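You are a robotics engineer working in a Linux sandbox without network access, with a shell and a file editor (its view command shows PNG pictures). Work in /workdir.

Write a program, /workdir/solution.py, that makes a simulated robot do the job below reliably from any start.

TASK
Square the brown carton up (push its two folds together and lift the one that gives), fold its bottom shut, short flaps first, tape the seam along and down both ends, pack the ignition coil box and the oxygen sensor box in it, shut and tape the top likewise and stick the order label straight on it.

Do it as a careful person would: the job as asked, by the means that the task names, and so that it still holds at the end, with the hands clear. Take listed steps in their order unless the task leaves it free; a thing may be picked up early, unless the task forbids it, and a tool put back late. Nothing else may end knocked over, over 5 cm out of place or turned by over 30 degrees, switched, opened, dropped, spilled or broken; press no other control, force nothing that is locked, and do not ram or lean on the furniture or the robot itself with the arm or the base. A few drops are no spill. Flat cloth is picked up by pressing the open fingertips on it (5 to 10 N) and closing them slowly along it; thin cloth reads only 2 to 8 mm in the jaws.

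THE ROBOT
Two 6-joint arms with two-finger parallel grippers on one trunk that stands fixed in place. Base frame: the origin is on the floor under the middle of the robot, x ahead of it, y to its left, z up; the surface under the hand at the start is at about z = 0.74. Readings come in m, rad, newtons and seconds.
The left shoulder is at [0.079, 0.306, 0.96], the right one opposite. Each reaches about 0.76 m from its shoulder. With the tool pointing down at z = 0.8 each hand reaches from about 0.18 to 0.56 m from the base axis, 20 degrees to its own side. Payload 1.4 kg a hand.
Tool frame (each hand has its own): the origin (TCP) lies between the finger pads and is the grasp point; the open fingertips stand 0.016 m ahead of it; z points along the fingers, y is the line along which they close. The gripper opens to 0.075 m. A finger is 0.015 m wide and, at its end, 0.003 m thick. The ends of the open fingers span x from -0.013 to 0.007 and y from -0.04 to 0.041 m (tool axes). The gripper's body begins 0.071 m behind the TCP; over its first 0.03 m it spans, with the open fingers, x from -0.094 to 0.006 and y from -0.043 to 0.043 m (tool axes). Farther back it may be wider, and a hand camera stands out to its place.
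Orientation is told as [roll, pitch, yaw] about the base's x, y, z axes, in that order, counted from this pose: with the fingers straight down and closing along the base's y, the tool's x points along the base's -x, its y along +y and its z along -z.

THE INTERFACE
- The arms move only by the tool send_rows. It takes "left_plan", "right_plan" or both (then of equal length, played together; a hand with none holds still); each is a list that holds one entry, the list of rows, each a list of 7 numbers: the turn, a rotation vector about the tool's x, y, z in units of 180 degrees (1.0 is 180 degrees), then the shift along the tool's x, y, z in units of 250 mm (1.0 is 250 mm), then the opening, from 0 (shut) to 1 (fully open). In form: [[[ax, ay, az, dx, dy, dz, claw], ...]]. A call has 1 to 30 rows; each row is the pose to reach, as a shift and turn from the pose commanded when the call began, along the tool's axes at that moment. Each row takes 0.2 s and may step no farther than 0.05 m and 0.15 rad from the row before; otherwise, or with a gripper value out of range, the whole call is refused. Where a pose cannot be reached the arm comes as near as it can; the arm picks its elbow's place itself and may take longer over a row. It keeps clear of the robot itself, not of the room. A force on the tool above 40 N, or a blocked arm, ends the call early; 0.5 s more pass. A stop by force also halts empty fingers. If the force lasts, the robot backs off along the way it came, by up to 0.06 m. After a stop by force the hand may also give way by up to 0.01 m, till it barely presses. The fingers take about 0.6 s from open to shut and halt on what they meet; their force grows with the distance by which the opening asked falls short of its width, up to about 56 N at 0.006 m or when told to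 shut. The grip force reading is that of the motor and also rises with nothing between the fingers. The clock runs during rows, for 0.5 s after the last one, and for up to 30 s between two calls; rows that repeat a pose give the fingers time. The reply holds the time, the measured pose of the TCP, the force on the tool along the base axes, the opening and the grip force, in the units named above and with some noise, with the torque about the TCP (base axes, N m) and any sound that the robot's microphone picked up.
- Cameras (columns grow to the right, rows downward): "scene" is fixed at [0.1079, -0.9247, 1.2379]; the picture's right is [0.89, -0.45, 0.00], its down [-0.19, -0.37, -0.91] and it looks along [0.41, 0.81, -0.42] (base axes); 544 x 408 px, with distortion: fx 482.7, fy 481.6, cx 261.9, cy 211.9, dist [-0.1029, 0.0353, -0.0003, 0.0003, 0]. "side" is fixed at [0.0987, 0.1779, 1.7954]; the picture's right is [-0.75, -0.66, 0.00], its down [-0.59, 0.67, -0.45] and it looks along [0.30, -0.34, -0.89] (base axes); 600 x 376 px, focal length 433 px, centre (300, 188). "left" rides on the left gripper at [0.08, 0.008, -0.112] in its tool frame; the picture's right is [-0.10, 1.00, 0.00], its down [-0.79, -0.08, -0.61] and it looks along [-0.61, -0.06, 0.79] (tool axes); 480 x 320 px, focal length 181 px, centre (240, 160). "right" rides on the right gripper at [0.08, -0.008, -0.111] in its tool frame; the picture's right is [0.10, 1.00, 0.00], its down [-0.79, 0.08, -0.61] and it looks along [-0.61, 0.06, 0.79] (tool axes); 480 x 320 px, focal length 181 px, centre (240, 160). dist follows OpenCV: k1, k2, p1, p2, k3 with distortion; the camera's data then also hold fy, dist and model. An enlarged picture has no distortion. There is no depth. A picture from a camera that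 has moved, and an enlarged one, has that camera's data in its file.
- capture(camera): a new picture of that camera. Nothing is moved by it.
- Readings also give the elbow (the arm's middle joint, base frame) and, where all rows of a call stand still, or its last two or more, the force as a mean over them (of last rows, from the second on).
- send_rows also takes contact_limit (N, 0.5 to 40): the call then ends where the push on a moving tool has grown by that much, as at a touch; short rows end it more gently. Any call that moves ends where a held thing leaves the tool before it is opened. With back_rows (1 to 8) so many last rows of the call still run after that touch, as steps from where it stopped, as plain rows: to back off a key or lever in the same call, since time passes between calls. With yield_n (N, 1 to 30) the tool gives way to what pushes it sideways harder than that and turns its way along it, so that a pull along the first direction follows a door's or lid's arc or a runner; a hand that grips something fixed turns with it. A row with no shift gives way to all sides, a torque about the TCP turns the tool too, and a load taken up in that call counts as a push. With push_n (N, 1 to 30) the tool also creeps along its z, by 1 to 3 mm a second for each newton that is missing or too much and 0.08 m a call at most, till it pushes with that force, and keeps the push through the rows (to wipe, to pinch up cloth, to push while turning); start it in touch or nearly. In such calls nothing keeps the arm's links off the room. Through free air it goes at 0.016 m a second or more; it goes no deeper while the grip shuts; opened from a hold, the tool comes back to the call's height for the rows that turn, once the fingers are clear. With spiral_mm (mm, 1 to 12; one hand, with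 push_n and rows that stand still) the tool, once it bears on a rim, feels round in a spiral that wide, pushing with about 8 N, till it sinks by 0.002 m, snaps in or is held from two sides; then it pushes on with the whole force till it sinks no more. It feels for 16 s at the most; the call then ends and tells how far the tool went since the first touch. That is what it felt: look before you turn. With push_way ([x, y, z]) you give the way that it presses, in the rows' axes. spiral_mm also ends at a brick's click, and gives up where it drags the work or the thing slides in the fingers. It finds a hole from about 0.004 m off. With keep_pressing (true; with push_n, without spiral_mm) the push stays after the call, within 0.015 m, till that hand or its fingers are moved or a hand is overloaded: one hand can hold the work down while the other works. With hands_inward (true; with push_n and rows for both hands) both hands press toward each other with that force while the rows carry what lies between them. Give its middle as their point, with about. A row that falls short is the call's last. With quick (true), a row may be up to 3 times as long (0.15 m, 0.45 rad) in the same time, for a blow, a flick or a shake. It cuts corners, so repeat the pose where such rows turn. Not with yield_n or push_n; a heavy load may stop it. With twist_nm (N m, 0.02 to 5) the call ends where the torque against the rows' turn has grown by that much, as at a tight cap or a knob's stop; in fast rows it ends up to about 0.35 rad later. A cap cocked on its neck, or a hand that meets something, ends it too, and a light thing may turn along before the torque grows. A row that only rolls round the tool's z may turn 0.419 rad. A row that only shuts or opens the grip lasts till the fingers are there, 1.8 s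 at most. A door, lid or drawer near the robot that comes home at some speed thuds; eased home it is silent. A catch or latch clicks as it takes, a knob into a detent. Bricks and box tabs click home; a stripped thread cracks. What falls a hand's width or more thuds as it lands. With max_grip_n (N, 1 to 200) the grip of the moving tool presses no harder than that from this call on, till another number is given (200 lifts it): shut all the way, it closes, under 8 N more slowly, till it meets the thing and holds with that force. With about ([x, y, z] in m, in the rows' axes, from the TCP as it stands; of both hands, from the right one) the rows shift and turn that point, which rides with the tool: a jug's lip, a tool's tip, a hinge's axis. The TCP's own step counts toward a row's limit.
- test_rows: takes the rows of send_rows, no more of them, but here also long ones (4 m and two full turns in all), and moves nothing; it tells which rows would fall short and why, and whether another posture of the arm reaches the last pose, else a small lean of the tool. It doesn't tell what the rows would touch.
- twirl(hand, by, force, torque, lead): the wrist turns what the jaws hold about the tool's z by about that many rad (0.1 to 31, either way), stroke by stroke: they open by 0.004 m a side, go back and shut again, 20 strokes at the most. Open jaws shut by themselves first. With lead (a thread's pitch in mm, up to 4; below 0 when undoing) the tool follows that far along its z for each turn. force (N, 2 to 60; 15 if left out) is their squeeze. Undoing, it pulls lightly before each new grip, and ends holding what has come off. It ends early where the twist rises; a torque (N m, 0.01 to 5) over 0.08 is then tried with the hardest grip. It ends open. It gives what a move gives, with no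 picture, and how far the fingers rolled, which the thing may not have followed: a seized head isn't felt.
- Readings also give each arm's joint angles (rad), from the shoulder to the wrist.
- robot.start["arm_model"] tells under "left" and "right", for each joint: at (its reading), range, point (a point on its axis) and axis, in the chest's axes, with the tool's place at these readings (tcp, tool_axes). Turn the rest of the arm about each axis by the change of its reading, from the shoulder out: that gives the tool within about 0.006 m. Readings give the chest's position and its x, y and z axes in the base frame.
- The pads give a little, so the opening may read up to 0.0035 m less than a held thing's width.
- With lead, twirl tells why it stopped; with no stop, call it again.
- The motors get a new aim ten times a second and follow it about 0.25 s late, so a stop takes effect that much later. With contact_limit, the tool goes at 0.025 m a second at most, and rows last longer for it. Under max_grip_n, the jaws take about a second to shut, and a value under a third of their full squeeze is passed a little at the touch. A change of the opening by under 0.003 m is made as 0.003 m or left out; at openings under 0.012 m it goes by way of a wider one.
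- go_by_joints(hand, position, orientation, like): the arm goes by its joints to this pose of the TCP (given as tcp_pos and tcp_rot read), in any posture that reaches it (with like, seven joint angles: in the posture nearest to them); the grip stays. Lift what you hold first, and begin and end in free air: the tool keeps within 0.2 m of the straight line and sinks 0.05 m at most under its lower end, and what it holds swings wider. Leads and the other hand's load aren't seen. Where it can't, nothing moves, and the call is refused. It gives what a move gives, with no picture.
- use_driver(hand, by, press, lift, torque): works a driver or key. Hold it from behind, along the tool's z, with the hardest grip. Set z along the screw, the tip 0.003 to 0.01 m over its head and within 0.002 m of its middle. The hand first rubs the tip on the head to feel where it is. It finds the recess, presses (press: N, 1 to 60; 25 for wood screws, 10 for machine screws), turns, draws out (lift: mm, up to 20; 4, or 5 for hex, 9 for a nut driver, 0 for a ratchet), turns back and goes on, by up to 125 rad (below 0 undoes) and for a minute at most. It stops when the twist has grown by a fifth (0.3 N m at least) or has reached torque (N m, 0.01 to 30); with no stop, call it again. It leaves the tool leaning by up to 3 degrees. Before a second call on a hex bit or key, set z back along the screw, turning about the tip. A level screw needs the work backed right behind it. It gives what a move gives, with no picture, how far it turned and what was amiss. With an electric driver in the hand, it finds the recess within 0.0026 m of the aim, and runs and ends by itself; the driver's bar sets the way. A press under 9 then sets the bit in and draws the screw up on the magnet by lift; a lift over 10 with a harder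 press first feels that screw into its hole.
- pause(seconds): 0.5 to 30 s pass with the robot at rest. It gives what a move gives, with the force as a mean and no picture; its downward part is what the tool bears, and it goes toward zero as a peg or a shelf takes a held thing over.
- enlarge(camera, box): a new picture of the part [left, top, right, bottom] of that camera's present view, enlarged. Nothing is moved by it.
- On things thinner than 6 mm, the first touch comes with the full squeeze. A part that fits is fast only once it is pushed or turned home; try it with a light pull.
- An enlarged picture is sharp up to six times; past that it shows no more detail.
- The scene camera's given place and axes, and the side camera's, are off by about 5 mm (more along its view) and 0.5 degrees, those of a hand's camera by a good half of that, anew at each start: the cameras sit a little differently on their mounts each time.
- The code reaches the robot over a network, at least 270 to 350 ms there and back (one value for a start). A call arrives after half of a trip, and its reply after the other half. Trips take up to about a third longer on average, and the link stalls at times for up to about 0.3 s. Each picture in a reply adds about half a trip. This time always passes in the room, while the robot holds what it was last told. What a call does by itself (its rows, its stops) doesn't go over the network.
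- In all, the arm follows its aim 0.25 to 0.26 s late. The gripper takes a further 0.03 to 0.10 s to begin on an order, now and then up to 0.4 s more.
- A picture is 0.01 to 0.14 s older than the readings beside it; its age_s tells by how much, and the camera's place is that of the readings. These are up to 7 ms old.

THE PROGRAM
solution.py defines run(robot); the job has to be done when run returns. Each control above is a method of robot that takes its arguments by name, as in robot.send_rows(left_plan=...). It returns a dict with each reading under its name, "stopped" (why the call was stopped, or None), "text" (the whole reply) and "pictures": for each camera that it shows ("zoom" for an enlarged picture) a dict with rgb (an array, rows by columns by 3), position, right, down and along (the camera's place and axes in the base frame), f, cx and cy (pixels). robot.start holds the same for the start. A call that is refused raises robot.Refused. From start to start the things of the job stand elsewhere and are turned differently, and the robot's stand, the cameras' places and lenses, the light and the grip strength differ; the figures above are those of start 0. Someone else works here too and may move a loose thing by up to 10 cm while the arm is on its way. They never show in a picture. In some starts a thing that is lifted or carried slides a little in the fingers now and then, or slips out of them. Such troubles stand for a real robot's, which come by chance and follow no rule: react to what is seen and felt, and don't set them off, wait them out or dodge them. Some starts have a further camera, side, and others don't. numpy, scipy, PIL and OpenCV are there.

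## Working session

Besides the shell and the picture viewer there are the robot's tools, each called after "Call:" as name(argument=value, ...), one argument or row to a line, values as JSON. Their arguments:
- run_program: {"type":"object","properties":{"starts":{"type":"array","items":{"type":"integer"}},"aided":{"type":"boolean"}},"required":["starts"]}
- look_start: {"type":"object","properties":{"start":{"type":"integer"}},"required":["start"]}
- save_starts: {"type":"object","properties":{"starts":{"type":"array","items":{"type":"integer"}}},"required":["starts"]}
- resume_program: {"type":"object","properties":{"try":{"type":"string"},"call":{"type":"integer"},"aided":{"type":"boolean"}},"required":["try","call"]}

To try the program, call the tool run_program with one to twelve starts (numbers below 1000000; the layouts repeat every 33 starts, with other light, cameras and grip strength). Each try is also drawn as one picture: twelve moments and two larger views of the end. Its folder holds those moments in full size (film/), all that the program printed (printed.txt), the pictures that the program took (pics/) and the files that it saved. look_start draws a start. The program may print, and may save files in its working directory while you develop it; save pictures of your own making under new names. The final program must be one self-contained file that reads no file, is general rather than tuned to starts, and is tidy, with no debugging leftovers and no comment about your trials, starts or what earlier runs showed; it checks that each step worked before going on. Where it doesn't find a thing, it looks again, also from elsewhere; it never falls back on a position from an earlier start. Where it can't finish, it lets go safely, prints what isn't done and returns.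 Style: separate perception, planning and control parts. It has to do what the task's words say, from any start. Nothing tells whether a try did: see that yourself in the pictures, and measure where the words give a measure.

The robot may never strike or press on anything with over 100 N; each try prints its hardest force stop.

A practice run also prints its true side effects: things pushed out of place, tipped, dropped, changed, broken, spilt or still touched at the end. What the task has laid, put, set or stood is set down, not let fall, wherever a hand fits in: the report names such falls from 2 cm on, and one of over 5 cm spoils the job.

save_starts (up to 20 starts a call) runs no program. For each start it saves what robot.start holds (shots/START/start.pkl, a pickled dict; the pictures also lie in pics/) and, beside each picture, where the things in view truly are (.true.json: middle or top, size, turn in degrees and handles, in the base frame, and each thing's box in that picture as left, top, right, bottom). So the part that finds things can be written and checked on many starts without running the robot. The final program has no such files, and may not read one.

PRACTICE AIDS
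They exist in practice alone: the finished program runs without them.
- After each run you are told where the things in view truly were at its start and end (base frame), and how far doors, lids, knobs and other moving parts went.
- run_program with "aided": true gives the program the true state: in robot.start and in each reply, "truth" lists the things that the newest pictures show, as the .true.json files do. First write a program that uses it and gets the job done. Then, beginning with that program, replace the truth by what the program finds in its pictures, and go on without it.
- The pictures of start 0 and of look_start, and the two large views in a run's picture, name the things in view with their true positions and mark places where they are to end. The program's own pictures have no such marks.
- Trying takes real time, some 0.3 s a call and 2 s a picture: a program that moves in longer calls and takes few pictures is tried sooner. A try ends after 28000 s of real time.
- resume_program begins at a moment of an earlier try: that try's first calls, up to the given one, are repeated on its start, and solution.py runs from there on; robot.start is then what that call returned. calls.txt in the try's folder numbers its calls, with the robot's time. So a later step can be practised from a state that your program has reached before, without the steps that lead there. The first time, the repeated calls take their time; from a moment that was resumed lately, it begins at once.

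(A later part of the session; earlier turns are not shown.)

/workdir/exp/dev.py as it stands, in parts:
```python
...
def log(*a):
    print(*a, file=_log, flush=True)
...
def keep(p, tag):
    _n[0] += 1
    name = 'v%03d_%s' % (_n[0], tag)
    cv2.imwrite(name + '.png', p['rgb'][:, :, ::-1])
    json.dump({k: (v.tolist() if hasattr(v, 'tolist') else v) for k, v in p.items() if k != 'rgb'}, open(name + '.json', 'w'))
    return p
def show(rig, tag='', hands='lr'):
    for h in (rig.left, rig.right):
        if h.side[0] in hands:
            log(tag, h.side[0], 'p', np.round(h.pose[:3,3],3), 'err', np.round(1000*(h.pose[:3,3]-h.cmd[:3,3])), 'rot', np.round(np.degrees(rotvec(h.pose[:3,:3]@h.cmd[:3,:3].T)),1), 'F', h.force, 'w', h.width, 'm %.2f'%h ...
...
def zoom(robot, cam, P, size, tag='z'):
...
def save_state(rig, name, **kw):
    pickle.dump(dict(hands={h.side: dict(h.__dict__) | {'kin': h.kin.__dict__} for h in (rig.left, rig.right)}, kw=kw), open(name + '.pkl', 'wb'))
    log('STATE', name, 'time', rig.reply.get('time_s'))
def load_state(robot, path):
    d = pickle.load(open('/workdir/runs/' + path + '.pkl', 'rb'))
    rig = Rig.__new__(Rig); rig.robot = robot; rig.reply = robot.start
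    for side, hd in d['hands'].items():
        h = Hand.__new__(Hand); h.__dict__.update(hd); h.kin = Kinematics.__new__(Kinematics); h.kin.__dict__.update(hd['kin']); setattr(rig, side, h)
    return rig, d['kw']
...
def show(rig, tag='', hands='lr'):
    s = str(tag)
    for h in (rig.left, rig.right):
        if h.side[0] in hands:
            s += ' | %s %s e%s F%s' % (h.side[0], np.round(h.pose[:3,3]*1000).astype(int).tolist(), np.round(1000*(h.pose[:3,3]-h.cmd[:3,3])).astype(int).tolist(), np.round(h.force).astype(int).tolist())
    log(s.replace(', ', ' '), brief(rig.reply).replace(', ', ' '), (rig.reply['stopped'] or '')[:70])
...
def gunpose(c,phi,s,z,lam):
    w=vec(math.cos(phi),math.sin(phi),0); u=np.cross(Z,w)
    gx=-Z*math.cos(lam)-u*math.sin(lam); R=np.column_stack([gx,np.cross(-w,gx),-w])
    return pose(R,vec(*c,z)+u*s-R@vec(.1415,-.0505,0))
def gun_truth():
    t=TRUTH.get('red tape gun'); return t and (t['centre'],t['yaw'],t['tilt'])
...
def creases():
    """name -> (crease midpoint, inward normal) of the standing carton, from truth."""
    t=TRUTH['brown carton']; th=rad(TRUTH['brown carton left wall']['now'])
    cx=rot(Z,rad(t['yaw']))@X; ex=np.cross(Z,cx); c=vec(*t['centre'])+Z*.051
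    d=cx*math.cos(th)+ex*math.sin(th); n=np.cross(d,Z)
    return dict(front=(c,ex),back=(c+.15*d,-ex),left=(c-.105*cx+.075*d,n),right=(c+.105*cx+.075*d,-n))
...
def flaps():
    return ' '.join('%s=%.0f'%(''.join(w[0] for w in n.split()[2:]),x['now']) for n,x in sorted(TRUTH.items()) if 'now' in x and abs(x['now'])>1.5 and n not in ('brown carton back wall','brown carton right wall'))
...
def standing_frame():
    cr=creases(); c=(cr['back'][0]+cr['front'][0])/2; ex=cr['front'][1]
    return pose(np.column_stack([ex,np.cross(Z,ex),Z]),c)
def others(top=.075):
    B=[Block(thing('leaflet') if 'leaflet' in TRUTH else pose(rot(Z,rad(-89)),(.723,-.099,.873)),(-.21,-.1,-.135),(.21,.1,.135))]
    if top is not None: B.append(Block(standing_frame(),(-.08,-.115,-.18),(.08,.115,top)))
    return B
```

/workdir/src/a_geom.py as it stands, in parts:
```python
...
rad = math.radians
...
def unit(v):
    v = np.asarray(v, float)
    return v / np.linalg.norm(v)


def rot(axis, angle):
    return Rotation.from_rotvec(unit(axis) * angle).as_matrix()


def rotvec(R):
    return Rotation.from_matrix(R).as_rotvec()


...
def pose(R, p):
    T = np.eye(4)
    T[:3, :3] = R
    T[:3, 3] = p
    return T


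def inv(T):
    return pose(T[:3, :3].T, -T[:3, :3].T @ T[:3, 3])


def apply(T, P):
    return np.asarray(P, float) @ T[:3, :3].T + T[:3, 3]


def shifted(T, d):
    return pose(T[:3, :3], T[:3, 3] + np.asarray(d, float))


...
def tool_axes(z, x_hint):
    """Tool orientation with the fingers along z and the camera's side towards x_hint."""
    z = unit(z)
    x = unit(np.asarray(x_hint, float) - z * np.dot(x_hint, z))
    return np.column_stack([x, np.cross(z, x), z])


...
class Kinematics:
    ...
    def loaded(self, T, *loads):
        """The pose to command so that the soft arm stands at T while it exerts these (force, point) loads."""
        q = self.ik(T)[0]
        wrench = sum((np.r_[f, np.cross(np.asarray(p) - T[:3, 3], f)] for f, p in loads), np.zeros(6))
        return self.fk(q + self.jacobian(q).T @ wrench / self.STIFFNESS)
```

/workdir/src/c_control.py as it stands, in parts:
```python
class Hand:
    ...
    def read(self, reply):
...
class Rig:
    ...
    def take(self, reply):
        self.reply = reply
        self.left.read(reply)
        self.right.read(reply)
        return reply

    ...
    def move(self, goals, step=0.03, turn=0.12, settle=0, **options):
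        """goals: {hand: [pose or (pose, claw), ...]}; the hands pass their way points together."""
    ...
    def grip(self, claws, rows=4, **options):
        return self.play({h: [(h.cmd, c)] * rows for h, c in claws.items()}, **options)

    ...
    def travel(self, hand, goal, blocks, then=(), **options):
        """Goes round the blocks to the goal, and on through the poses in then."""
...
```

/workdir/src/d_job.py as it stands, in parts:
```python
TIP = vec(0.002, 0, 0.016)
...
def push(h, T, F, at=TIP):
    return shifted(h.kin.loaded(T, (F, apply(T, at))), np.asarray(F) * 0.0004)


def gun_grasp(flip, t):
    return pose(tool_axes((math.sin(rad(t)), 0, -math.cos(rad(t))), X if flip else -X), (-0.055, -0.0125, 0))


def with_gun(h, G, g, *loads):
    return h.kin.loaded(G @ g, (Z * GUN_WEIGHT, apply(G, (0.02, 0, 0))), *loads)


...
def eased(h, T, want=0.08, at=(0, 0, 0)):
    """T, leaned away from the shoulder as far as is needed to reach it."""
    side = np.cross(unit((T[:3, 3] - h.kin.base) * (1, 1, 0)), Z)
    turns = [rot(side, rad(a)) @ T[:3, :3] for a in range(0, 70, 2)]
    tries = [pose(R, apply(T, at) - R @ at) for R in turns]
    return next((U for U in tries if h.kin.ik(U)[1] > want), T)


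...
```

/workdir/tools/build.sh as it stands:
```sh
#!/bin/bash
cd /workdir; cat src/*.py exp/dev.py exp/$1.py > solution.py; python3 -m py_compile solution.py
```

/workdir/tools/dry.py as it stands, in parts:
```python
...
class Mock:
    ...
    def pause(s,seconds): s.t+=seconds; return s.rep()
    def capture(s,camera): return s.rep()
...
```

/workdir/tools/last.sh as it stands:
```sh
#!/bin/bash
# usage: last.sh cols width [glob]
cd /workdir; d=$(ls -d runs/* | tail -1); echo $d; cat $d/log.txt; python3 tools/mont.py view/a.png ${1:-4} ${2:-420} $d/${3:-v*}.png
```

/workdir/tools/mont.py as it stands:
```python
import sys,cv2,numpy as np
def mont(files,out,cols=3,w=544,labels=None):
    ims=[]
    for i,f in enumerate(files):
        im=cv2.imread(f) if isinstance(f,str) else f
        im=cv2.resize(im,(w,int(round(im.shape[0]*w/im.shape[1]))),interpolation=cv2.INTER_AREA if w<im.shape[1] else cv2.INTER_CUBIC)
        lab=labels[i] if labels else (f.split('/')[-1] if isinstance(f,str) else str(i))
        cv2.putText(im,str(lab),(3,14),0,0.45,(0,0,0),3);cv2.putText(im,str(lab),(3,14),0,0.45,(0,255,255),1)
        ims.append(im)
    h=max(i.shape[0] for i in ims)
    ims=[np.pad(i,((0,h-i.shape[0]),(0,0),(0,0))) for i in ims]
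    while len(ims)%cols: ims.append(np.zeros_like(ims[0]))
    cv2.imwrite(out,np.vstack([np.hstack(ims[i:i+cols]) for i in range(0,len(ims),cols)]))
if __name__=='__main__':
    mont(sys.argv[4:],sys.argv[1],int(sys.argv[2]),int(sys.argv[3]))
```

Call:
resume_program(
  try="033_start13",
  call=44,
  aided=true,
)

```text
start 13: the program ran to its end; ended at 269 s after 41 calls; force stops 0; side effects: wj carton left is still touched; wj carton front bottom is still touched; picture: runs/039_start13/film.png
truly, at the start (base frame, m): brown carton middle [0.407, -0.147, 0.742], turned -106.0 degrees; ignition coil box middle [0.535, 0.071, 0.762], turned -91.0 degrees; brown carton inside top [0.364, -0.134, 0.818], turned -106.0 degrees; oxygen sensor box middle [0.316, 0.153, 0.76], turned 83.0 degrees; order label middle [0.425, 0.237, 0.815], turned -83.0 degrees; brown carton front bottom flap middle [0.322, -0.122, 0.742], turned to 0.0 degrees (shut 90.0, open 0.0); brown carton left bottom flap middle [0.334, -0.094, 0.748], turned to 0.0 degrees (shut 90.0, open 0.0); brown carton left wall middle [0.416, -0.118, 0.748], turned to 2.0 degrees (shut 90.0, open 0.0); brown carton back wall middle [0.365, -0.291, 0.751], turned to 178.0 degrees (shut 90.0, open 0.0); brown carton back bottom flap middle [0.28, -0.266, 0.751], turned to 0.0 degrees (shut 90.0, open 0.0); brown carton front top flap middle [0.492, -0.172, 0.742], turned to 0.0 degrees (shut 90.0, open 0.0); brown carton left top flap middle [0.497, -0.142, 0.748], turned to 0.0 degrees (shut 90.0, open 0.0); brown carton back top flap middle [0.45, -0.316, 0.751], turned to 0.0 degrees (shut 90.0, open 0.0); label feeder middle [0.458, 0.241, 0.777], turned -83.0 degrees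; red tape gun middle [0.473, -0.476, 0.769], turned -15.0 degrees; leaflet middle [0.723, -0.099, 0.873], turned -89.0 degrees
truly, at the end (base frame, m): brown carton middle [0.347, -0.158, 0.866], turned -112.0 degrees; ignition coil box middle [0.319, 0.307, 0.762], turned -92.0 degrees; brown carton inside top [0.418, -0.187, 0.911], turned -112.0 degrees; oxygen sensor box middle [0.316, 0.153, 0.76], turned 83.0 degrees; order label middle [0.425, 0.237, 0.815], turned -83.0 degrees; brown carton left bottom flap middle [0.444, -0.124, 0.918], turned to 82.7 degrees (shut 90.0, open 0.0); brown carton left wall middle [0.458, -0.089, 0.866], turned to 89.7 degrees (shut 90.0, open 0.0); brown carton front bottom flap middle [0.35, -0.16, 0.955], turned to 5.1 degrees (shut 90.0, open 0.0); brown carton back bottom flap middle [0.475, -0.211, 0.952], turned to 23.7 degrees (shut 90.0, open 0.0); brown carton right bottom flap middle [0.392, -0.251, 0.917], turned to 83.5 degrees (shut 90.0, open 0.0); brown carton left top flap middle [0.458, -0.089, 0.781], turned to 1.0 degrees (shut 90.0, open 0.0); brown carton front top flap middle [0.343, -0.157, 0.778], turned to -5.9 degrees (shut 90.0, open 0.0); brown carton right wall middle [0.378, -0.287, 0.866], turned to 89.7 degrees (shut 90.0, open 0.0); brown carton back wall middle [0.489, -0.217, 0.866], turned to 90.3 degrees (shut 90.0, open 0.0); brown carton back top flap middle [0.487, -0.216, 0.778], turned to 4.1 degrees (shut 90.0, open 0.0); brown carton right top flap middle [0.378, -0.287, 0.781], turned to 0.0 degrees (shut 90.0, open 0.0)
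truly, parts that move: brown carton front bottom flap turns from 90 (shut) to 0 (open) degrees: 0 at the start, 0 to 11.9 on the way, 5.1 at the end; brown carton left bottom flap turns from 90 (shut) to 0 (open) degrees: 0 at the start, 0 to 135.6 on the way, 82.7 at the end; brown carton left wall turns from 90 (shut) to 0 (open) degrees: 2 at the start, 2 to 89.8 on the way, 89.7 at the end; brown carton back wall turns from 90 (shut) to 0 (open) degrees: 178 at the start, 90.2 to 178 on the way, 90.3 at the end; brown carton back bottom flap turns from 90 (shut) to 0 (open) degrees: 0 at the start, -1.5 to 52.1 on the way, 23.7 at the end; brown carton front top flap turns from 90 (shut) to 0 (open) degrees: 0 at the start, -5.9 to 3.2 on the way, -5.9 at the end; brown carton left top flap turns from 90 (shut) to 0 (open) degrees: 0 at the start, 0 to 1 on the way, 1 at the end; brown carton back top flap turns from 90 (shut) to 0 (open) degrees: 0 at the start, 0 to 8.2 on the way, 4.1 at the end
```

```bash
cd /workdir && tools/last.sh 3 400 | cut -c1-190 | sed 's/ [a-z]tf=-\?[12]\b//g; s/ t90//; s/ 0.866//' | grep -v route
```

```text
runs/039_start13
ramp | r [418 -170 932] e[4 -10 22] F[0 -2 4]  C=[0.334 -0.142] y-76 bbf=-2 lw=87 rbf=89 
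deep | r [426 -187 906] e[7 1 16] F[1 1 5]  C=[0.333 -0.14] y-77 bbf=-1 lw=88 rbf=129 
  0.014 | r [424 -186 891] e[6 2 15] F[-1 0 4]  C=[0.334 -0.144] y-77 bbf=-1 lw=87 rbf=137 
held | r [424 -186 890] e[6 2 14] F[-1 0 4]  C=[0.334 -0.145] y-77 bbf=-1 lw=87 rbf=137 
  rest | r [418 -175 1023] e[0 1 -6] F[1 1 0]  C=[0.334 -0.155] y-77 bbf=-1 lw=87 rbf=83 
ramp | r [398 -103 931] e[3 10 22] F[-1 3 5]  C=[0.337 -0.162] y-77 bbf=-1 lbf=90 lw=87 rbf=88 
deep | r [392 -86 905] e[4 1 16] F[0 0 4]  C=[0.335 -0.168] y-77 bbf=-1 lbf=126 lw=87 rbf=88 
  0.013 | r [393 -85 890] e[5 2 14] F[-1 0 2]  C=[0.334 -0.163] y-77 bbf=-1 lbf=136 lw=87 rbf=88 
held | r [393 -85 890] e[5 2 14] F[0 -1 3]  C=[0.334 -0.163] y-77 bbf=-1 lbf=136 lw=87 rbf=82 
  rest | r [394 -96 1022] e[0 0 -7] F[0 1 -1]  C=[0.33 -0.154] y-77 bbf=-1 lbf=82 lw=87 rbf=82 
STATE short time 221.4
pre | r [484 -206 971] e[-3 1 5] F[-3 -2 -1]  C=[0.33 -0.154] y-77 bbf=-1 lbf=82 lw=87 rbf=82 
grip | r [485 -206 972] e[-2 0 5] F[-1 0 2]  C=[0.323 -0.159] y-78 bbf=8 lbf=82 lw=89 rbf=82 
0.0027
set | r [491 -199 972] e[-1 1 6] F[-2 0 -1]  C=[0.324 -0.172 0.867] y-70 bbf=8 lbf=82 lw=88 rbf=83 
16 | r [486 -200 970] e[11 2 23] F[1 2 8]  C=[0.324 -0.173 0.867] y-70 bbf=14 lbf=82 lw=89 rbf=83 
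      M [-0.06, 0.27, -0.16]
23 | r [480 -202 969] e[13 3 26] F[1 1 8]  C=[0.325 -0.175 0.867] y-70 bbf=21 lbf=82 lw=90 rbf=83 
      M [-0.1, 0.27, -0.12]
30 | r [472 -205 968] e[13 4 31] F[2 2 9]  C=[0.32 -0.177 0.867] y-70 bbf=25 ftf=3 lbf=82 lw=90 rbf=84 
      M [-0.3, 0.91, -0.18]
40 | r [471 -206 963] e[20 6 35] F[0 2 7]  C=[0.327 -0.176 0.867] y-69 bbf=38 btf=6 lbf=85 lw=89 rbf=87 
      M [0.0, 0.21, -0.09]
48 | r [468 -207 958] e[22 7 39] F[0 1 6]  C=[0.33 -0.175 0.867] y-68 bbf=47 btf=8 lbf=86 lw=89 rbf=88 
      M [-0.07, 0.15, 0.01]
pre | l [317 -103 984] e[1 -2 -9] F[2 -2 1] | r [467 -207 958] e[22 7 39] F[-2 0 5]  C=[0.33 -0.175 0.867] y-68 bbf=47 btf=8 lbf=86 lw=89 rbf=88 
0 | l [332 -92 987] e[-8 -3 -3] F[-2 2 -1] | r [468 -208 958] e[20 7 34] F[0 1 5]  C=[0.329 -0.174 0.87] y-69 t91 bbf=49 btf=6 fbf=1 lbf=86 lw=89 rbf=88 
15 | l [345 -85 987] e[-24 -15 9] F[-4 -1 0] | r [468 -212 958] e[29 8 43] F[3 2 3]  C=[0.332 -0.17 0.87] y-71 bbf=49 btf=5 fbf=8 lbf=86 lw=88 rbf=88 
30 | l [354 -79 980] e[-34 -20 11] F[-5 -3 3] | r [468 -216 957] e[33 5 45] F[4 4 4]  C=[0.336 -0.168] y-74 bbf=49 fbf=11 lbf=85 lw=88 rbf=88 
45 | l [356 -79 978] e[-40 -20 14] F[-7 0 3] | r [468 -216 957] e[30 4 42] F[4 2 3]  C=[0.336 -0.168] y-74 bbf=49 fbf=12 lbf=85 lw=88 rbf=88 
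straddle | l [341 -81 954] e[-19 -18 18] F[-3 -2 4] | r [470 -216 956] e[16 -3 26] F[4 2 2]  C=[0.339 -0.167] y-74 bbf=52 fbf=7 lbf=86 lw=88 rbf=89 
off | l [355 -66 946] e[-5 -3 10] F[-2 0 0] | r [440 -270 1058] e[-4 2 2] F[0 2 0]  C=[0.335 -0.158] y-111 bbf=24 fbf=1 lbf=83 lw=90 rbf=83 
10 | l [354 -59 923] e[4 -9 18] F[0 1 6]  C=[0.338 -0.156] y-112 bbf=24 fbf=3 lbf=83 lw=90 rbf=83 
15 | l [357 -62 920] e[20 -29 50] F[0 -1 14]  C=[0.34 -0.156 0.867] y-112 bbf=24 fbf=6 lbf=83 lw=90 rbf=83 
20 | l [359 -62 916] e[36 -46 74] F[-1 0 20]  C=[0.345 -0.158] y-112 bbf=24 btf=3 fbf=5 ftf=-4 lbf=83 lw=90 rbf=83 
24 | l [359 -61 913] e[47 -60 85] F[-3 0 22]  C=[0.347 -0.158] y-112 bbf=24 btf=4 fbf=5 ftf=-6 lbf=83 lw=90 rbf=84 
STATE shut time 268.1
```

View /workdir/view/a.png

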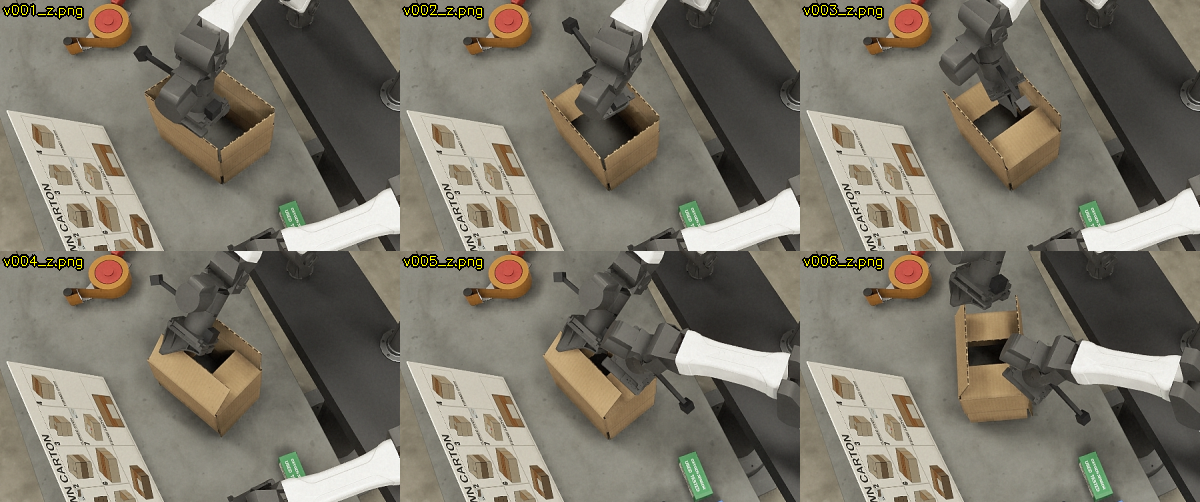

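```bash
cd /workdir
cat > exp/e15.py <<'E'
def end_grip(H,n,ey,a,ins=.03,r=.058,p=5):
    u=Z*math.cos(rad(a))+n*math.sin(rad(a))
    o=tool_axes(-ey-u*math.tan(rad(p)),-u)
    return pose(o,H+u*r+ey*(.105-ins)-o@TIP)
def twist(h,T,F,M,at):
    a=unit(np.cross(M,Z)); f=np.cross(M,a)/.2
    return shifted(h.kin.loaded(T,(F,at),(f,at+a*.1),(-f,at-a*.1)),F*.0004)
def long_flap(rig,side,W=None):
    L=rig.left; L.claw=1
    H,n=creases()[side]; ey=np.cross(Z,n)*(1 if side=='front' else -1)
    rig.travel(L,end_grip(H,n,ey,0,-.04),others(),[end_grip(H,n,ey,0)]); show(rig,'pre','l')
    rig.grip({L:0},rows=4,max_grip_n=200); show(rig,'grip','l'); log(L.width)
    if W is not None:
        ey=W[:3,1]; n=W[:3,0]*(1 if side=='front' else -1); H=W[:3,3]-n*.075
        rig.move({L:[end_grip(H,n,ey,0)]},step=.008); show(rig,'set','l')
    for a,M in ((10,.3),(20,.6),(30,.8),(45,.55),(60,.55),(72,.55),(80,.55)):
        rig.move({L:[twist(L,end_grip(H,n,ey,a),-Z*(M/.15+1.5),np.cross(Z,n)*M,H+ey*.05)]},step=.008,turn=.08); show(rig,a,'l'); log('      M',rig.reply['left_moment'],L.width,np.round(np.degrees(rotvec(end_grip(H,n,ey,a)[:3,:3]@L.pose[:3,:3].T)),1))
    rig.take(robot_.pause(seconds=10))
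    rig.move({L:[end_grip(H,n,ey,45)]},step=.008,turn=.1); show(rig,'back','l')
    rig.grip({L:.3},rows=3)
    rig.move({L:[end_grip(H,n,ey,45,-.04)]},step=.015); show(rig,'free','l')
def run(robot):
    global robot_; robot_=robot
    rig,kw=load_state(robot,'039_start13/short'); L,R=rig.left,rig.right
    look=lambda: zoom(robot,'side',(.42,-.15,.85),0.6)
    look()
    rig.travel(R,pose(tool_axes((.3,-.2,-1),-X),(.38,-.47,.92)),others())
    look()
    W=pose(rot(Z,rad(22)),(.40,-.15,.917)); ex,ey,c=W[:3,0],W[:3,1],W[:3,3]
    long_flap(rig,'back',W); look()
    long_flap(rig,'front',W); look()
    def lp(x,z,F,w=.075,y=.06):
        o=tool_axes(-Z-ey*math.tan(rad(33)),ey)
        return push(L,pose(o,c+ex*x+ey*y+Z*z-o@TIP),F),w/.075
    L.claw=1
    rig.travel(L,lp(0,.1,0*Z)[0],others(.06),[lp(0,.045,0*Z)]); show(rig,'pre','l')
    for z,V,w in ((.038,3,.065),(.03,7,.05),(.022,11,.04),(.012,15,.033),(.004,19,.03),(.004,24,.03)):
        rig.move({L:[lp(0,z,-V*Z,w)]},step=.008); show(rig,V,'l')
    look(); save_state(rig,'shut')
E
tools/build.sh e15 && python3 tools/dry.py 13 039_start13/short | tail -5; grep route /tmp/dry/log.txt
```

```text
call ['60']
dry ok 42 calls 98 s
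      route right [0.021 0.14 ] 0.042
      route left [0.131 0.026] 0.041
      route left [0.02  0.032] 0.035
      route left [0.014 0.038] 0.049
```

Call:
resume_program(
  try="039_start13",
  call=60,
  aided=true,
)

```text
start 13: the program ran to its end; ended at 320 s after 43 calls; force stops 0; side effects: wj carton is still touched; wj carton left bottom is still touched; wj carton front bottom is still touched; picture: runs/040_start13/film.png
truly, at the start (base frame, m): brown carton middle [0.407, -0.147, 0.742], turned -106.0 degrees; ignition coil box middle [0.535, 0.071, 0.762], turned -91.0 degrees; brown carton inside top [0.364, -0.134, 0.818], turned -106.0 degrees; oxygen sensor box middle [0.316, 0.153, 0.76], turned 83.0 degrees; order label middle [0.425, 0.237, 0.815], turned -83.0 degrees; brown carton front bottom flap middle [0.322, -0.122, 0.742], turned to 0.0 degrees (shut 90.0, open 0.0); brown carton left bottom flap middle [0.334, -0.094, 0.748], turned to 0.0 degrees (shut 90.0, open 0.0); brown carton left wall middle [0.416, -0.118, 0.748], turned to 2.0 degrees (shut 90.0, open 0.0); brown carton back wall middle [0.365, -0.291, 0.751], turned to 178.0 degrees (shut 90.0, open 0.0); brown carton back bottom flap middle [0.28, -0.266, 0.751], turned to 0.0 degrees (shut 90.0, open 0.0); brown carton front top flap middle [0.492, -0.172, 0.742], turned to 0.0 degrees (shut 90.0, open 0.0); brown carton left top flap middle [0.497, -0.142, 0.748], turned to 0.0 degrees (shut 90.0, open 0.0); brown carton back top flap middle [0.45, -0.316, 0.751], turned to 0.0 degrees (shut 90.0, open 0.0); label feeder middle [0.458, 0.241, 0.777], turned -83.0 degrees; red tape gun middle [0.473, -0.476, 0.769], turned -15.0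 degrees; leaflet middle [0.723, -0.099, 0.873], turned -89.0 degrees
truly, at the end (base frame, m): brown carton middle [0.38, -0.157, 0.866], turned -67.0 degrees; ignition coil box middle [0.319, 0.307, 0.762], turned -92.0 degrees; brown carton inside top [0.45, -0.127, 0.911], turned -67.0 degrees; oxygen sensor box middle [0.316, 0.153, 0.76], turned 83.0 degrees; order label middle [0.425, 0.237, 0.815], turned -83.0 degrees; brown carton left bottom flap middle [0.423, -0.064, 0.913], turned to 90.6 degrees (shut 90.0, open 0.0); brown carton front bottom flap middle [0.395, -0.15, 0.951], turned to 26.3 degrees (shut 90.0, open 0.0); brown carton left wall middle [0.409, -0.029, 0.866], turned to 89.6 degrees (shut 90.0, open 0.0); brown carton back bottom flap middle [0.497, -0.107, 0.945], turned to 43.2 degrees (shut 90.0, open 0.0); brown carton left top flap middle [0.409, -0.029, 0.781], turned to 1.0 degrees (shut 90.0, open 0.0); brown carton right bottom flap middle [0.478, -0.19, 0.915], turned to 86.6 degrees (shut 90.0, open 0.0); brown carton back wall middle [0.522, -0.097, 0.867], turned to 90.4 degrees (shut 90.0, open 0.0); brown carton front top flap middle [0.377, -0.159, 0.778], turned to -5.4 degrees (shut 90.0, open 0.0); brown carton right wall middle [0.493, -0.225, 0.866], turned to 89.6 degrees (shut 90.0, open 0.0); red tape gun middle [0.471, -0.592, 0.769], turned 34.0 degrees; brown carton back top flap middle [0.52, -0.098, 0.778], turned to 2.1 degrees (shut 90.0, open 0.0)
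truly, parts that move: brown carton front bottom flap turns from 90 (shut) to 0 (open) degrees: 0 at the start, 0 to 76.9 on the way, 26.3 at the end; brown carton left bottom flap turns from 90 (shut) to 0 (open) degrees: 0 at the start, 0 to 135.6 on the way, 90.6 at the end; brown carton left wall turns from 90 (shut) to 0 (open) degrees: 2 at the start, 2 to 91.5 on the way, 89.6 at the end; brown carton back wall turns from 90 (shut) to 0 (open) degrees: 178 at the start, 88.5 to 178 on the way, 90.4 at the end; brown carton back bottom flap turns from 90 (shut) to 0 (open) degrees: 0 at the start, -2.5 to 78.9 on the way, 43.2 at the end; brown carton front top flap turns from 90 (shut) to 0 (open) degrees: 0 at the start, -5.4 to 3 on the way, -5.4 at the end; brown carton left top flap turns from 90 (shut) to 0 (open) degrees: 0 at the start, 0 to 1 on the way, 1 at the end; brown carton back top flap turns from 90 (shut) to 0 (open) degrees: 0 at the start, -0.4 to 6.6 on the way, 2.1 at the end
```

```bash
cd /workdir && tools/last.sh 3 400 | cut -c1-190 | sed 's/ [a-z]tf=-\?[12]\b//g; s/ t90//; s/ 0.866//; s/  */ /g' | grep -v route
```

```text
runs/040_start13
pre | l [457 -36 980] e[0 2 2] F[-3 1 1] C=[0.33 -0.154] y-77 bbf=-1 lbf=82 lw=87 rbf=82 
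grip | l [457 -36 981] e[0 2 2] F[-2 0 0] C=[0.335 -0.159 0.873] y-75 t92 bbf=-2 lbf=82 lw=87 rbf=82 
0.0027
set | l [440 -39 983] e[4 -1 4] F[3 -1 0] C=[0.341 -0.177 0.867] y-66 bbf=-2 lbf=82 lw=87 rbf=82 
10 | l [430 -42 981] e[11 -6 36] F[1 0 5] C=[0.34 -0.178 0.867] y-66 bbf=7 lbf=82 lw=88 rbf=82 
 M [0.52, 0.39, -0.02] 0.0027 [0.5 1.4 0.2]
20 | l [420 -46 980] e[15 -11 57] F[1 0 7] C=[0.338 -0.179] y-67 bbf=18 lbf=82 lw=89 rbf=83 
 M [-0.03, 0.36, -0.04] 0.0027 [0.4 1.8 0.2]
30 | l [411 -48 978] e[19 -15 74] F[0 0 12] C=[0.335 -0.181 0.867] y-67 bbf=24 ftf=3 lbf=82 lw=90 rbf=83 
 M [0.03, 1.19, -0.09] 0.0027 [ 1.8 -0.7 -0.1]
45 | l [398 -56 970] e[13 -13 65] F[0 -1 7] C=[0.332 -0.181 0.867] y-68 bbf=43 lbf=86 lw=90 rbf=86 
 M [-0.1, 0.23, 0.09] 0.0027 [1.3 1.6 0.5]
60 | l [389 -59 960] e[13 -13 69] F[1 -1 6] C=[0.333 -0.18] y-68 bbf=59 lbf=88 lw=90 rbf=88 
 M [-0.21, 0.04, -0.04] 0.0027 [1.2 2.3 0.4]
72 | l [385 -61 949] e[13 -12 70] F[-1 0 6] C=[0.333 -0.18] y-68 bbf=72 btf=3 lbf=88 lw=90 rbf=89 
 M [-0.1, -0.01, 0.03] 0.0027 [1.4 3.1 0.4]
80 | l [383 -62 943] e[12 -11 72] F[1 1 10] C=[0.333 -0.179] y-68 bbf=79 btf=3 lbf=89 lw=90 rbf=89 
 M [0.21, 0.45, -0.12] 0.0027 [2.1 2.6 0.2]
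back | l [397 -55 972] e[2 -1 11] F[0 0 0] C=[0.33 -0.179] y-67 bbf=44 lbf=85 lw=89 rbf=88 
free | l [370 9 956] e[1 -2 -5] F[2 -2 0] C=[0.33 -0.176] y-66 bbf=45 lbf=85 lw=89 rbf=88 
pre | l [295 -93 983] e[2 0 5] F[-2 2 0] C=[0.33 -0.176] y-66 bbf=45 lbf=85 lw=89 rbf=88 
grip | l [294 -94 979] e[1 -1 0] F[0 1 0] C=[0.342 -0.17 0.867] y-64 bbf=44 fbf=2 lbf=85 lw=88 rbf=88 
0.0023
set | l [297 -93 979] e[1 1 0] F[-1 1 0] C=[0.341 -0.171 0.867] y-66 bbf=44 fbf=2 lbf=85 lw=88 rbf=88 
10 | l [303 -89 976] e[6 -9 39] F[-1 1 2] C=[0.341 -0.171 0.867] y-66 bbf=44 fbf=12 lbf=85 lw=88 rbf=88 
 M [-0.29, -0.39, 0.07] 0.0027 [-0.2 0. 0.4]
20 | l [310 -86 972] e[11 -16 58] F[-2 1 6] C=[0.342 -0.172 0.867] y-66 bbf=43 fbf=23 lbf=85 lw=89 rbf=87 
 M [-0.45, -0.51, 0.01] 0.0027 [ 0.2 -1. 0.9]
30 | l [317 -83 966] e[13 -19 68] F[-2 1 5] C=[0.343 -0.173] y-66 bbf=43 fbf=34 lbf=86 lw=90 rbf=87 
 M [-0.73, -0.56, 0.05] 0.0027 [ 0.2 -1.8 1.3]
45 | l [326 -79 959] e[3 -12 48] F[0 -1 4] C=[0.344 -0.173] y-66 bbf=43 fbf=48 lbf=87 lw=90 rbf=87 
 M [-0.37, -0.37, -0.15] 0.0027 [ 0.3 -0.3 2. ]
60 | l [334 -76 948] e[-1 -10 47] F[-3 1 5] C=[0.347 -0.174] y-66 bbf=43 fbf=63 lbf=88 lw=91 rbf=88 
 M [-0.48, -0.41, -0.09] 0.0027 [0.4 0.3 2.9]
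72 | l [337 -75 939] e[-4 -10 47] F[-2 1 6] C=[0.349 -0.176] y-66 bbf=43 fbf=74 lbf=88 lw=92 rbf=89 
 M [-0.54, -0.4, -0.14] 0.0027 [0.6 0.8 3.1]
80 | l [349 -73 940] e[5 -8 55] F[-3 3 12] C=[0.364 -0.175 0.872] y-63 t92 bbf=43 btf=6 fbf=77 lbf=92 lw=91 rbf=89 
 M [1.29, -0.44, 0.38] 0.0027 [1.1 4.2 1.2]
back | l [338 -78 962] e[2 -1 1] F[2 -1 1] C=[0.363 -0.171 0.867] y-63 bbf=43 fbf=48 lbf=87 lw=89 rbf=87 
free | l [310 -14 958] e[0 -2 -3] F[2 -1 -1] C=[0.363 -0.171] y-63 bbf=43 fbf=44 lbf=87 lw=89 rbf=87 
pre | l [375 -86 972] e[0 2 -4] F[3 -3 2] C=[0.365 -0.168] y-64 bbf=43 fbf=44 lbf=87 lw=89 rbf=87 
3 | l [372 -84 963] e[2 -4 10] F[1 -2 2] C=[0.365 -0.168] y-64 bbf=43 fbf=47 lbf=87 lw=89 rbf=87 
7 | l [364 -81 947] e[3 -12 23] F[-2 1 3] C=[0.373 -0.161] y-66 bbf=43 fbf=46 lbf=87 lw=90 rbf=87 
11 | l [360 -82 944] e[9 -26 48] F[-1 0 10] C=[0.376 -0.159] y-67 bbf=43 fbf=36 ftf=-3 lbf=86 lw=90 rbf=87 
15 | l [357 -82 938] e[16 -40 70] F[-3 2 17] C=[0.378 -0.158] y-67 bbf=43 fbf=30 ftf=-4 lbf=91 lw=90 rbf=87 
19 | l [354 -81 934] e[25 -53 90] F[-2 1 23] C=[0.38 -0.157] y-67 bbf=43 fbf=26 ftf=-5 lbf=90 lw=90 rbf=87 
24 | l [352 -81 928] e[36 -70 102] F[-2 2 28] C=[0.38 -0.157] y-67 bbf=43 fbf=26 ftf=-5 lbf=91 lw=90 rbf=87 
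STATE shut time 319.7
```

View /workdir/view/a.png

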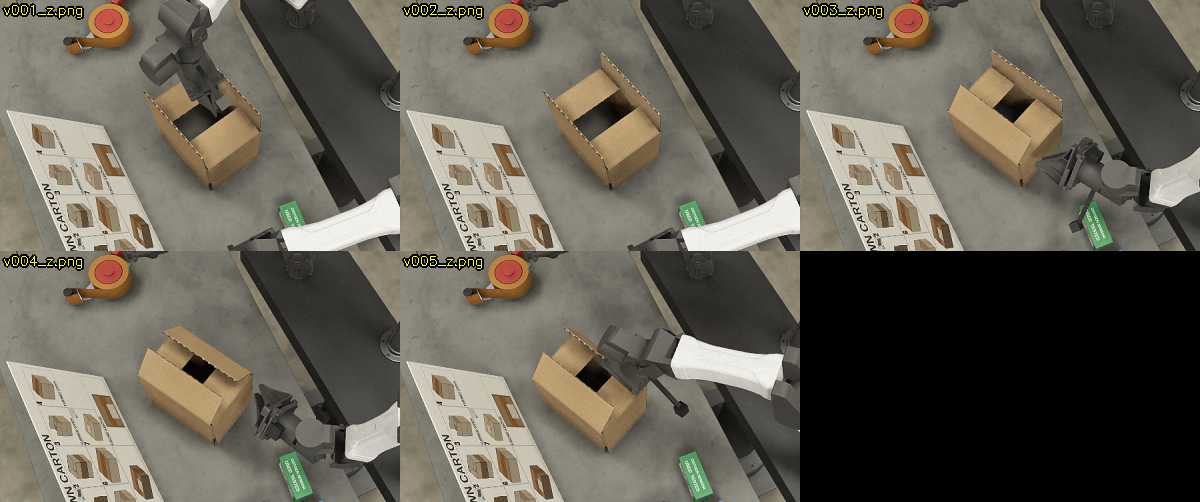

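```bash
cd /workdir
python3 - <<'E'
s=open('/workdir/exp/e15.py').read()
head=s[:s.index('def run(robot)')].replace("r=.058,p=5","r=.068,p=5").replace("(72,.55),(80,.55)","(70,.55),(76,.55)")
a=head.index("    for a,M in"); b=head.index("    rig.take(robot_")
head=head[:a]+'''    rig.move({L:[twist(L,end_grip(H,n,ey,a),-Z*(M/.15+1.5),np.cross(Z,n)*M,H+ey*.05) for a,M in ((10,.3),(20,.6),(30,.8),(45,.55),(60,.55),(70,.55),(77,.55))]},step=.008,turn=.08); show(rig,'rolled','l')
'''+head[b:]
open('/workdir/exp/dev.py','a').write(head+'''
GUN_BALLS=np.array([(.035,.0075,0,.062),(.1,-.02,0,.04),(.138,-.045,0,.033),(-.06,-.0125,0,.025),(-.1,-.0125,0,.025),(-.14,-.0125,0,.025)])
def lp(L,W,x,z,F,w=.075,y=.06):
    o=tool_axes(-Z-W[:3,1]*math.tan(rad(33)),W[:3,1])
    return push(L,pose(o,apply(W,(x,y,z))-o@TIP),F),w/.075
''')
open('/workdir/exp/e15.py','w').write('''def run(robot):
    global robot_; robot_=robot
    rig,kw=load_state(robot,'039_start13/short'); L,R=rig.left,rig.right
    look=lambda: zoom(robot,'side',(.42,-.15,.85),0.6)
    look()
    G=pose(rot(Z,rad(34)),(.471,-.592,.769)); g=gun_grasp(1,15); R.claw=1
    rig.travel(R,eased(R,shifted(G@g,Z*.08)),others(),[shifted(G@g,-Z*.004)]); show(rig,'gun','r')
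    rig.grip({R:0},max_grip_n=200); log(R.width)
    g=inv(G)@R.pose; g[2,3]=0; log(g)
    rig.move({R:[with_gun(R,shifted(G,Z*.06),g)]},step=.015)
    R.load=np.c_[apply(inv(g),GUN_BALLS[:,:3]),GUN_BALLS[:,3]]
    look()
    W=pose(rot(Z,rad(22)),(.40,-.15,.917))
    long_flap(rig,'back',W); look()
    long_flap(rig,'front',W); look()
    W=standing_frame(); log(W[:3,3])
    L.claw=1
    rig.travel(L,lp(L,W,-.005,.1,0*Z)[0],others(.06),[lp(L,W,-.005,.045,0*Z)]); show(rig,'pre','l')
    keep(robot.capture(camera='left')['pictures']['left'],'L'); look()
    for z,V,w in ((.038,3,.065),(.03,7,.05),(.022,11,.04),(.012,15,.033),(.004,19,.03),(.004,24,.03)):
        rig.move({L:[lp(L,W,-.005,z,-V*Z,w)]},step=.008); show(rig,V,'l')
    look(); W=standing_frame(); phi=math.atan2(W[1,0],W[0,0])
    rig.travel(R,with_gun(R,gunpose(W[:2,3],phi,-.16,.875,rad(-3)),g),others(.01)); show(rig,'gun at','r')
    look(); log(gun_truth(),gunpose(W[:2,3],phi,-.16,.875,rad(-3))[:3,3])
    keep(robot.capture(camera='right')['pictures']['right'],'R')
    zoom(robot,'scene',apply(W,(0,-.1,.03)),0.45)
    save_state(rig,'shut',g=g,W=W)
''')
E
tools/build.sh e15 && python3 tools/dry.py 13 039_start13/short | tail -5; grep route /tmp/dry/log.txt
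```

```text
call ['60']
dry ok 39 calls 99 s
      route right [0.021 0.093] 0.041
      route left [0.131 0.026] 0.041
      route left [0.019 0.032] 0.035
      route left [0.017 0.038] 0.052
      route right [0.057 0.035] 0.039
```

Call:
resume_program(
  try="039_start13",
  call=60,
  aided=true,
)

```text
start 13: the program ran to its end; ended at 325 s after 40 calls; force stops 0; side effects: wj carton back bottom is still touched; wj carton front bottom is still touched; wj gun is still touched; picture: runs/041_start13/film.png
truly, at the start (base frame, m): brown carton middle [0.407, -0.147, 0.742], turned -106.0 degrees; ignition coil box middle [0.535, 0.071, 0.762], turned -91.0 degrees; brown carton inside top [0.364, -0.134, 0.818], turned -106.0 degrees; oxygen sensor box middle [0.316, 0.153, 0.76], turned 83.0 degrees; order label middle [0.425, 0.237, 0.815], turned -83.0 degrees; brown carton front bottom flap middle [0.322, -0.122, 0.742], turned to 0.0 degrees (shut 90.0, open 0.0); brown carton left bottom flap middle [0.334, -0.094, 0.748], turned to 0.0 degrees (shut 90.0, open 0.0); brown carton left wall middle [0.416, -0.118, 0.748], turned to 2.0 degrees (shut 90.0, open 0.0); brown carton back wall middle [0.365, -0.291, 0.751], turned to 178.0 degrees (shut 90.0, open 0.0); brown carton back bottom flap middle [0.28, -0.266, 0.751], turned to 0.0 degrees (shut 90.0, open 0.0); brown carton front top flap middle [0.492, -0.172, 0.742], turned to 0.0 degrees (shut 90.0, open 0.0); brown carton left top flap middle [0.497, -0.142, 0.748], turned to 0.0 degrees (shut 90.0, open 0.0); brown carton back top flap middle [0.45, -0.316, 0.751], turned to 0.0 degrees (shut 90.0, open 0.0); label feeder middle [0.458, 0.241, 0.777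], turned -83.0 degrees; red tape gun middle [0.473, -0.476, 0.769], turned -15.0 degrees; leaflet middle [0.723, -0.099, 0.873], turned -89.0 degrees
truly, at the end (base frame, m): brown carton middle [0.362, -0.173, 0.866], turned -64.0 degrees; ignition coil box middle [0.319, 0.307, 0.762], turned -92.0 degrees; brown carton inside top [0.431, -0.139, 0.911], turned -64.0 degrees; oxygen sensor box middle [0.316, 0.153, 0.76], turned 83.0 degrees; order label middle [0.425, 0.237, 0.815], turned -83.0 degrees; brown carton left bottom flap middle [0.4, -0.078, 0.913], turned to 90.0 degrees (shut 90.0, open 0.0); brown carton left wall middle [0.384, -0.043, 0.866], turned to 89.7 degrees (shut 90.0, open 0.0); red tape gun middle [0.529, -0.339, 1.015], turned 108.0 degrees; brown carton front bottom flap middle [0.396, -0.156, 0.917], turned to 90.3 degrees (shut 90.0, open 0.0); brown carton back bottom flap middle [0.466, -0.122, 0.917], turned to 90.2 degrees (shut 90.0, open 0.0); brown carton back wall middle [0.5, -0.105, 0.866], turned to 90.3 degrees (shut 90.0, open 0.0); brown carton right bottom flap middle [0.461, -0.201, 0.913], turned to 90.0 degrees (shut 90.0, open 0.0); brown carton left top flap middle [0.384, -0.044, 0.781], turned to 1.0 degrees (shut 90.0, open 0.0); brown carton back top flap middle [0.499, -0.106, 0.778], turned to 2.0 degrees (shut 90.0, open 0.0); brown carton front top flap middle [0.362, -0.173, 0.778], turned to -0.2 degrees (shut 90.0, open 0.0); brown carton right wall middle [0.478, -0.235, 0.866], turned to 89.7 degrees (shut 90.0, open 0.0)
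truly, parts that move: brown carton front bottom flap turns from 90 (shut) to 0 (open) degrees: 0 at the start, 0 to 90.3 on the way, 90.3 at the end; brown carton left bottom flap turns from 90 (shut) to 0 (open) degrees: 0 at the start, 0 to 90 on the way, 90 at the end; brown carton left wall turns from 90 (shut) to 0 (open) degrees: 2 at the start, 2 to 91.8 on the way, 89.7 at the end; brown carton back wall turns from 90 (shut) to 0 (open) degrees: 178 at the start, 88.2 to 178 on the way, 90.3 at the end; brown carton back bottom flap turns from 90 (shut) to 0 (open) degrees: 0 at the start, -2.4 to 90.2 on the way, 90.2 at the end; brown carton front top flap turns from 90 (shut) to 0 (open) degrees: 0 at the start, -0.3 to 1.2 on the way, -0.2 at the end; brown carton left top flap turns from 90 (shut) to 0 (open) degrees: 0 at the start, 0 to 1 on the way, 1 at the end; brown carton back top flap turns from 90 (shut) to 0 (open) degrees: 0 at the start, 0 to 3.3 on the way, 2 at the end
```

```bash
cd /workdir && tools/last.sh 3 400 | cut -c1-190 | sed 's/ [a-z]tf=-\?[12]\b//g; s/ t90//; s/ 0.866//; s/  */ /g' | grep -v route
```

```text
runs/041_start13
gun | r [434 -637 774] e[2 -4 9] F[0 -1 1] C=[0.33 -0.154] y-77 bbf=-1 lbf=82 lw=87 rbf=82 
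0.0218
[[ 0.9669 -0.0037 0.2551 -0.0562]
 [ 0.0021 -0.9997 -0.0224 -0.0163]
 [ 0.2551 0.0222 -0.9666 0. ]
 [ 0. 0. 0. 1. ]]
pre | l [457 -36 992] e[0 3 3] F[-4 2 0] C=[0.33 -0.154] y-77 bbf=-1 lbf=82 lw=87 rbf=82 
grip | l [457 -36 991] e[0 3 3] F[-1 0 0] C=[0.335 -0.159 0.873] y-75 t92 bbf=-1 lbf=82 lw=87 rbf=82 
0.0027
set | l [440 -37 994] e[4 0 5] F[3 -1 1] C=[0.342 -0.177 0.867] y-66 bbf=-2 lbf=82 lw=87 rbf=82 
rolled | l [372 -65 948] e[10 -12 72] F[1 0 5] C=[0.334 -0.181] y-67 bbf=77 btf=3 lbf=89 lw=90 rbf=89 
back | l [389 -58 979] e[0 -1 12] F[1 0 0] C=[0.33 -0.181 0.867] y-67 bbf=45 lbf=86 lw=89 rbf=87 
free | l [364 6 963] e[2 -2 -5] F[1 -2 0] C=[0.33 -0.178] y-67 bbf=44 lbf=86 lw=89 rbf=87 
pre | l [295 -90 985] e[1 4 -3] F[-1 2 0] C=[0.33 -0.178] y-67 bbf=44 lbf=86 lw=89 rbf=87 
grip | l [296 -92 986] e[1 2 -2] F[0 0 0] C=[0.343 -0.172 0.867] y-65 bbf=44 fbf=2 lbf=85 lw=88 rbf=88 
0.0023
set | l [297 -91 987] e[1 3 -2] F[-2 1 -1] C=[0.343 -0.172 0.867] y-65 bbf=44 fbf=2 lbf=85 lw=88 rbf=88 
rolled | l [348 -71 936] e[-5 -9 46] F[-2 2 6] C=[0.352 -0.179 0.867] y-66 bbf=42 btf=3 fbf=80 lbf=89 lw=92 rbf=89 
back | l [344 -76 967] e[1 -1 -1] F[-1 0 0] C=[0.362 -0.175 0.867] y-64 bbf=42 fbf=48 lbf=87 lw=90 rbf=87 
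free | l [317 -12 963] e[0 -1 -4] F[2 0 -2] C=[0.361 -0.174] y-64 bbf=42 fbf=46 lbf=87 lw=90 rbf=87 
[ 0.4285 -0.1412 0.917 ]
pre | l [396 -84 980] e[2 -1 4] F[4 -2 3] C=[0.361 -0.174] y-64 bbf=49 fbf=51 lbf=87 lw=90 rbf=87 
3 | l [397 -84 972] e[8 -8 19] F[-1 2 3] C=[0.36 -0.174] y-64 bbf=56 fbf=62 lbf=88 lw=90 rbf=88 
7 | l [397 -83 960] e[17 -18 37] F[0 0 6] C=[0.36 -0.174] y-64 bbf=70 fbf=74 lbf=89 lw=90 rbf=89 
11 | l [395 -82 943] e[25 -29 48] F[0 0 8] C=[0.36 -0.174 0.867] y-64 bbf=89 fbf=90 lbf=90 lw=90 rbf=90 
15 | l [393 -82 940] e[34 -43 74] F[-1 1 16] C=[0.362 -0.173] y-64 bbf=90 fbf=90 lbf=90 lw=90 rbf=90 
19 | l [392 -81 937] e[45 -56 95] F[-1 1 23] C=[0.362 -0.173] y-64 bbf=90 fbf=90 lbf=90 lw=90 rbf=90 
24 | l [390 -81 930] e[58 -73 108] F[0 0 26] C=[0.362 -0.173] y-64 bbf=90 fbf=90 lbf=90 lw=90 rbf=90 
gun at | r [522 -327 1075] e[-5 -2 -33] F[2 -2 -4] C=[0.362 -0.173] y-64 bbf=90 fbf=90 lbf=90 lw=90 rbf=90 
([0.529, -0.339, 1.015], 108.0, 91) [ 0.5251 -0.3363 1.0137]
STATE shut time 323.3
```

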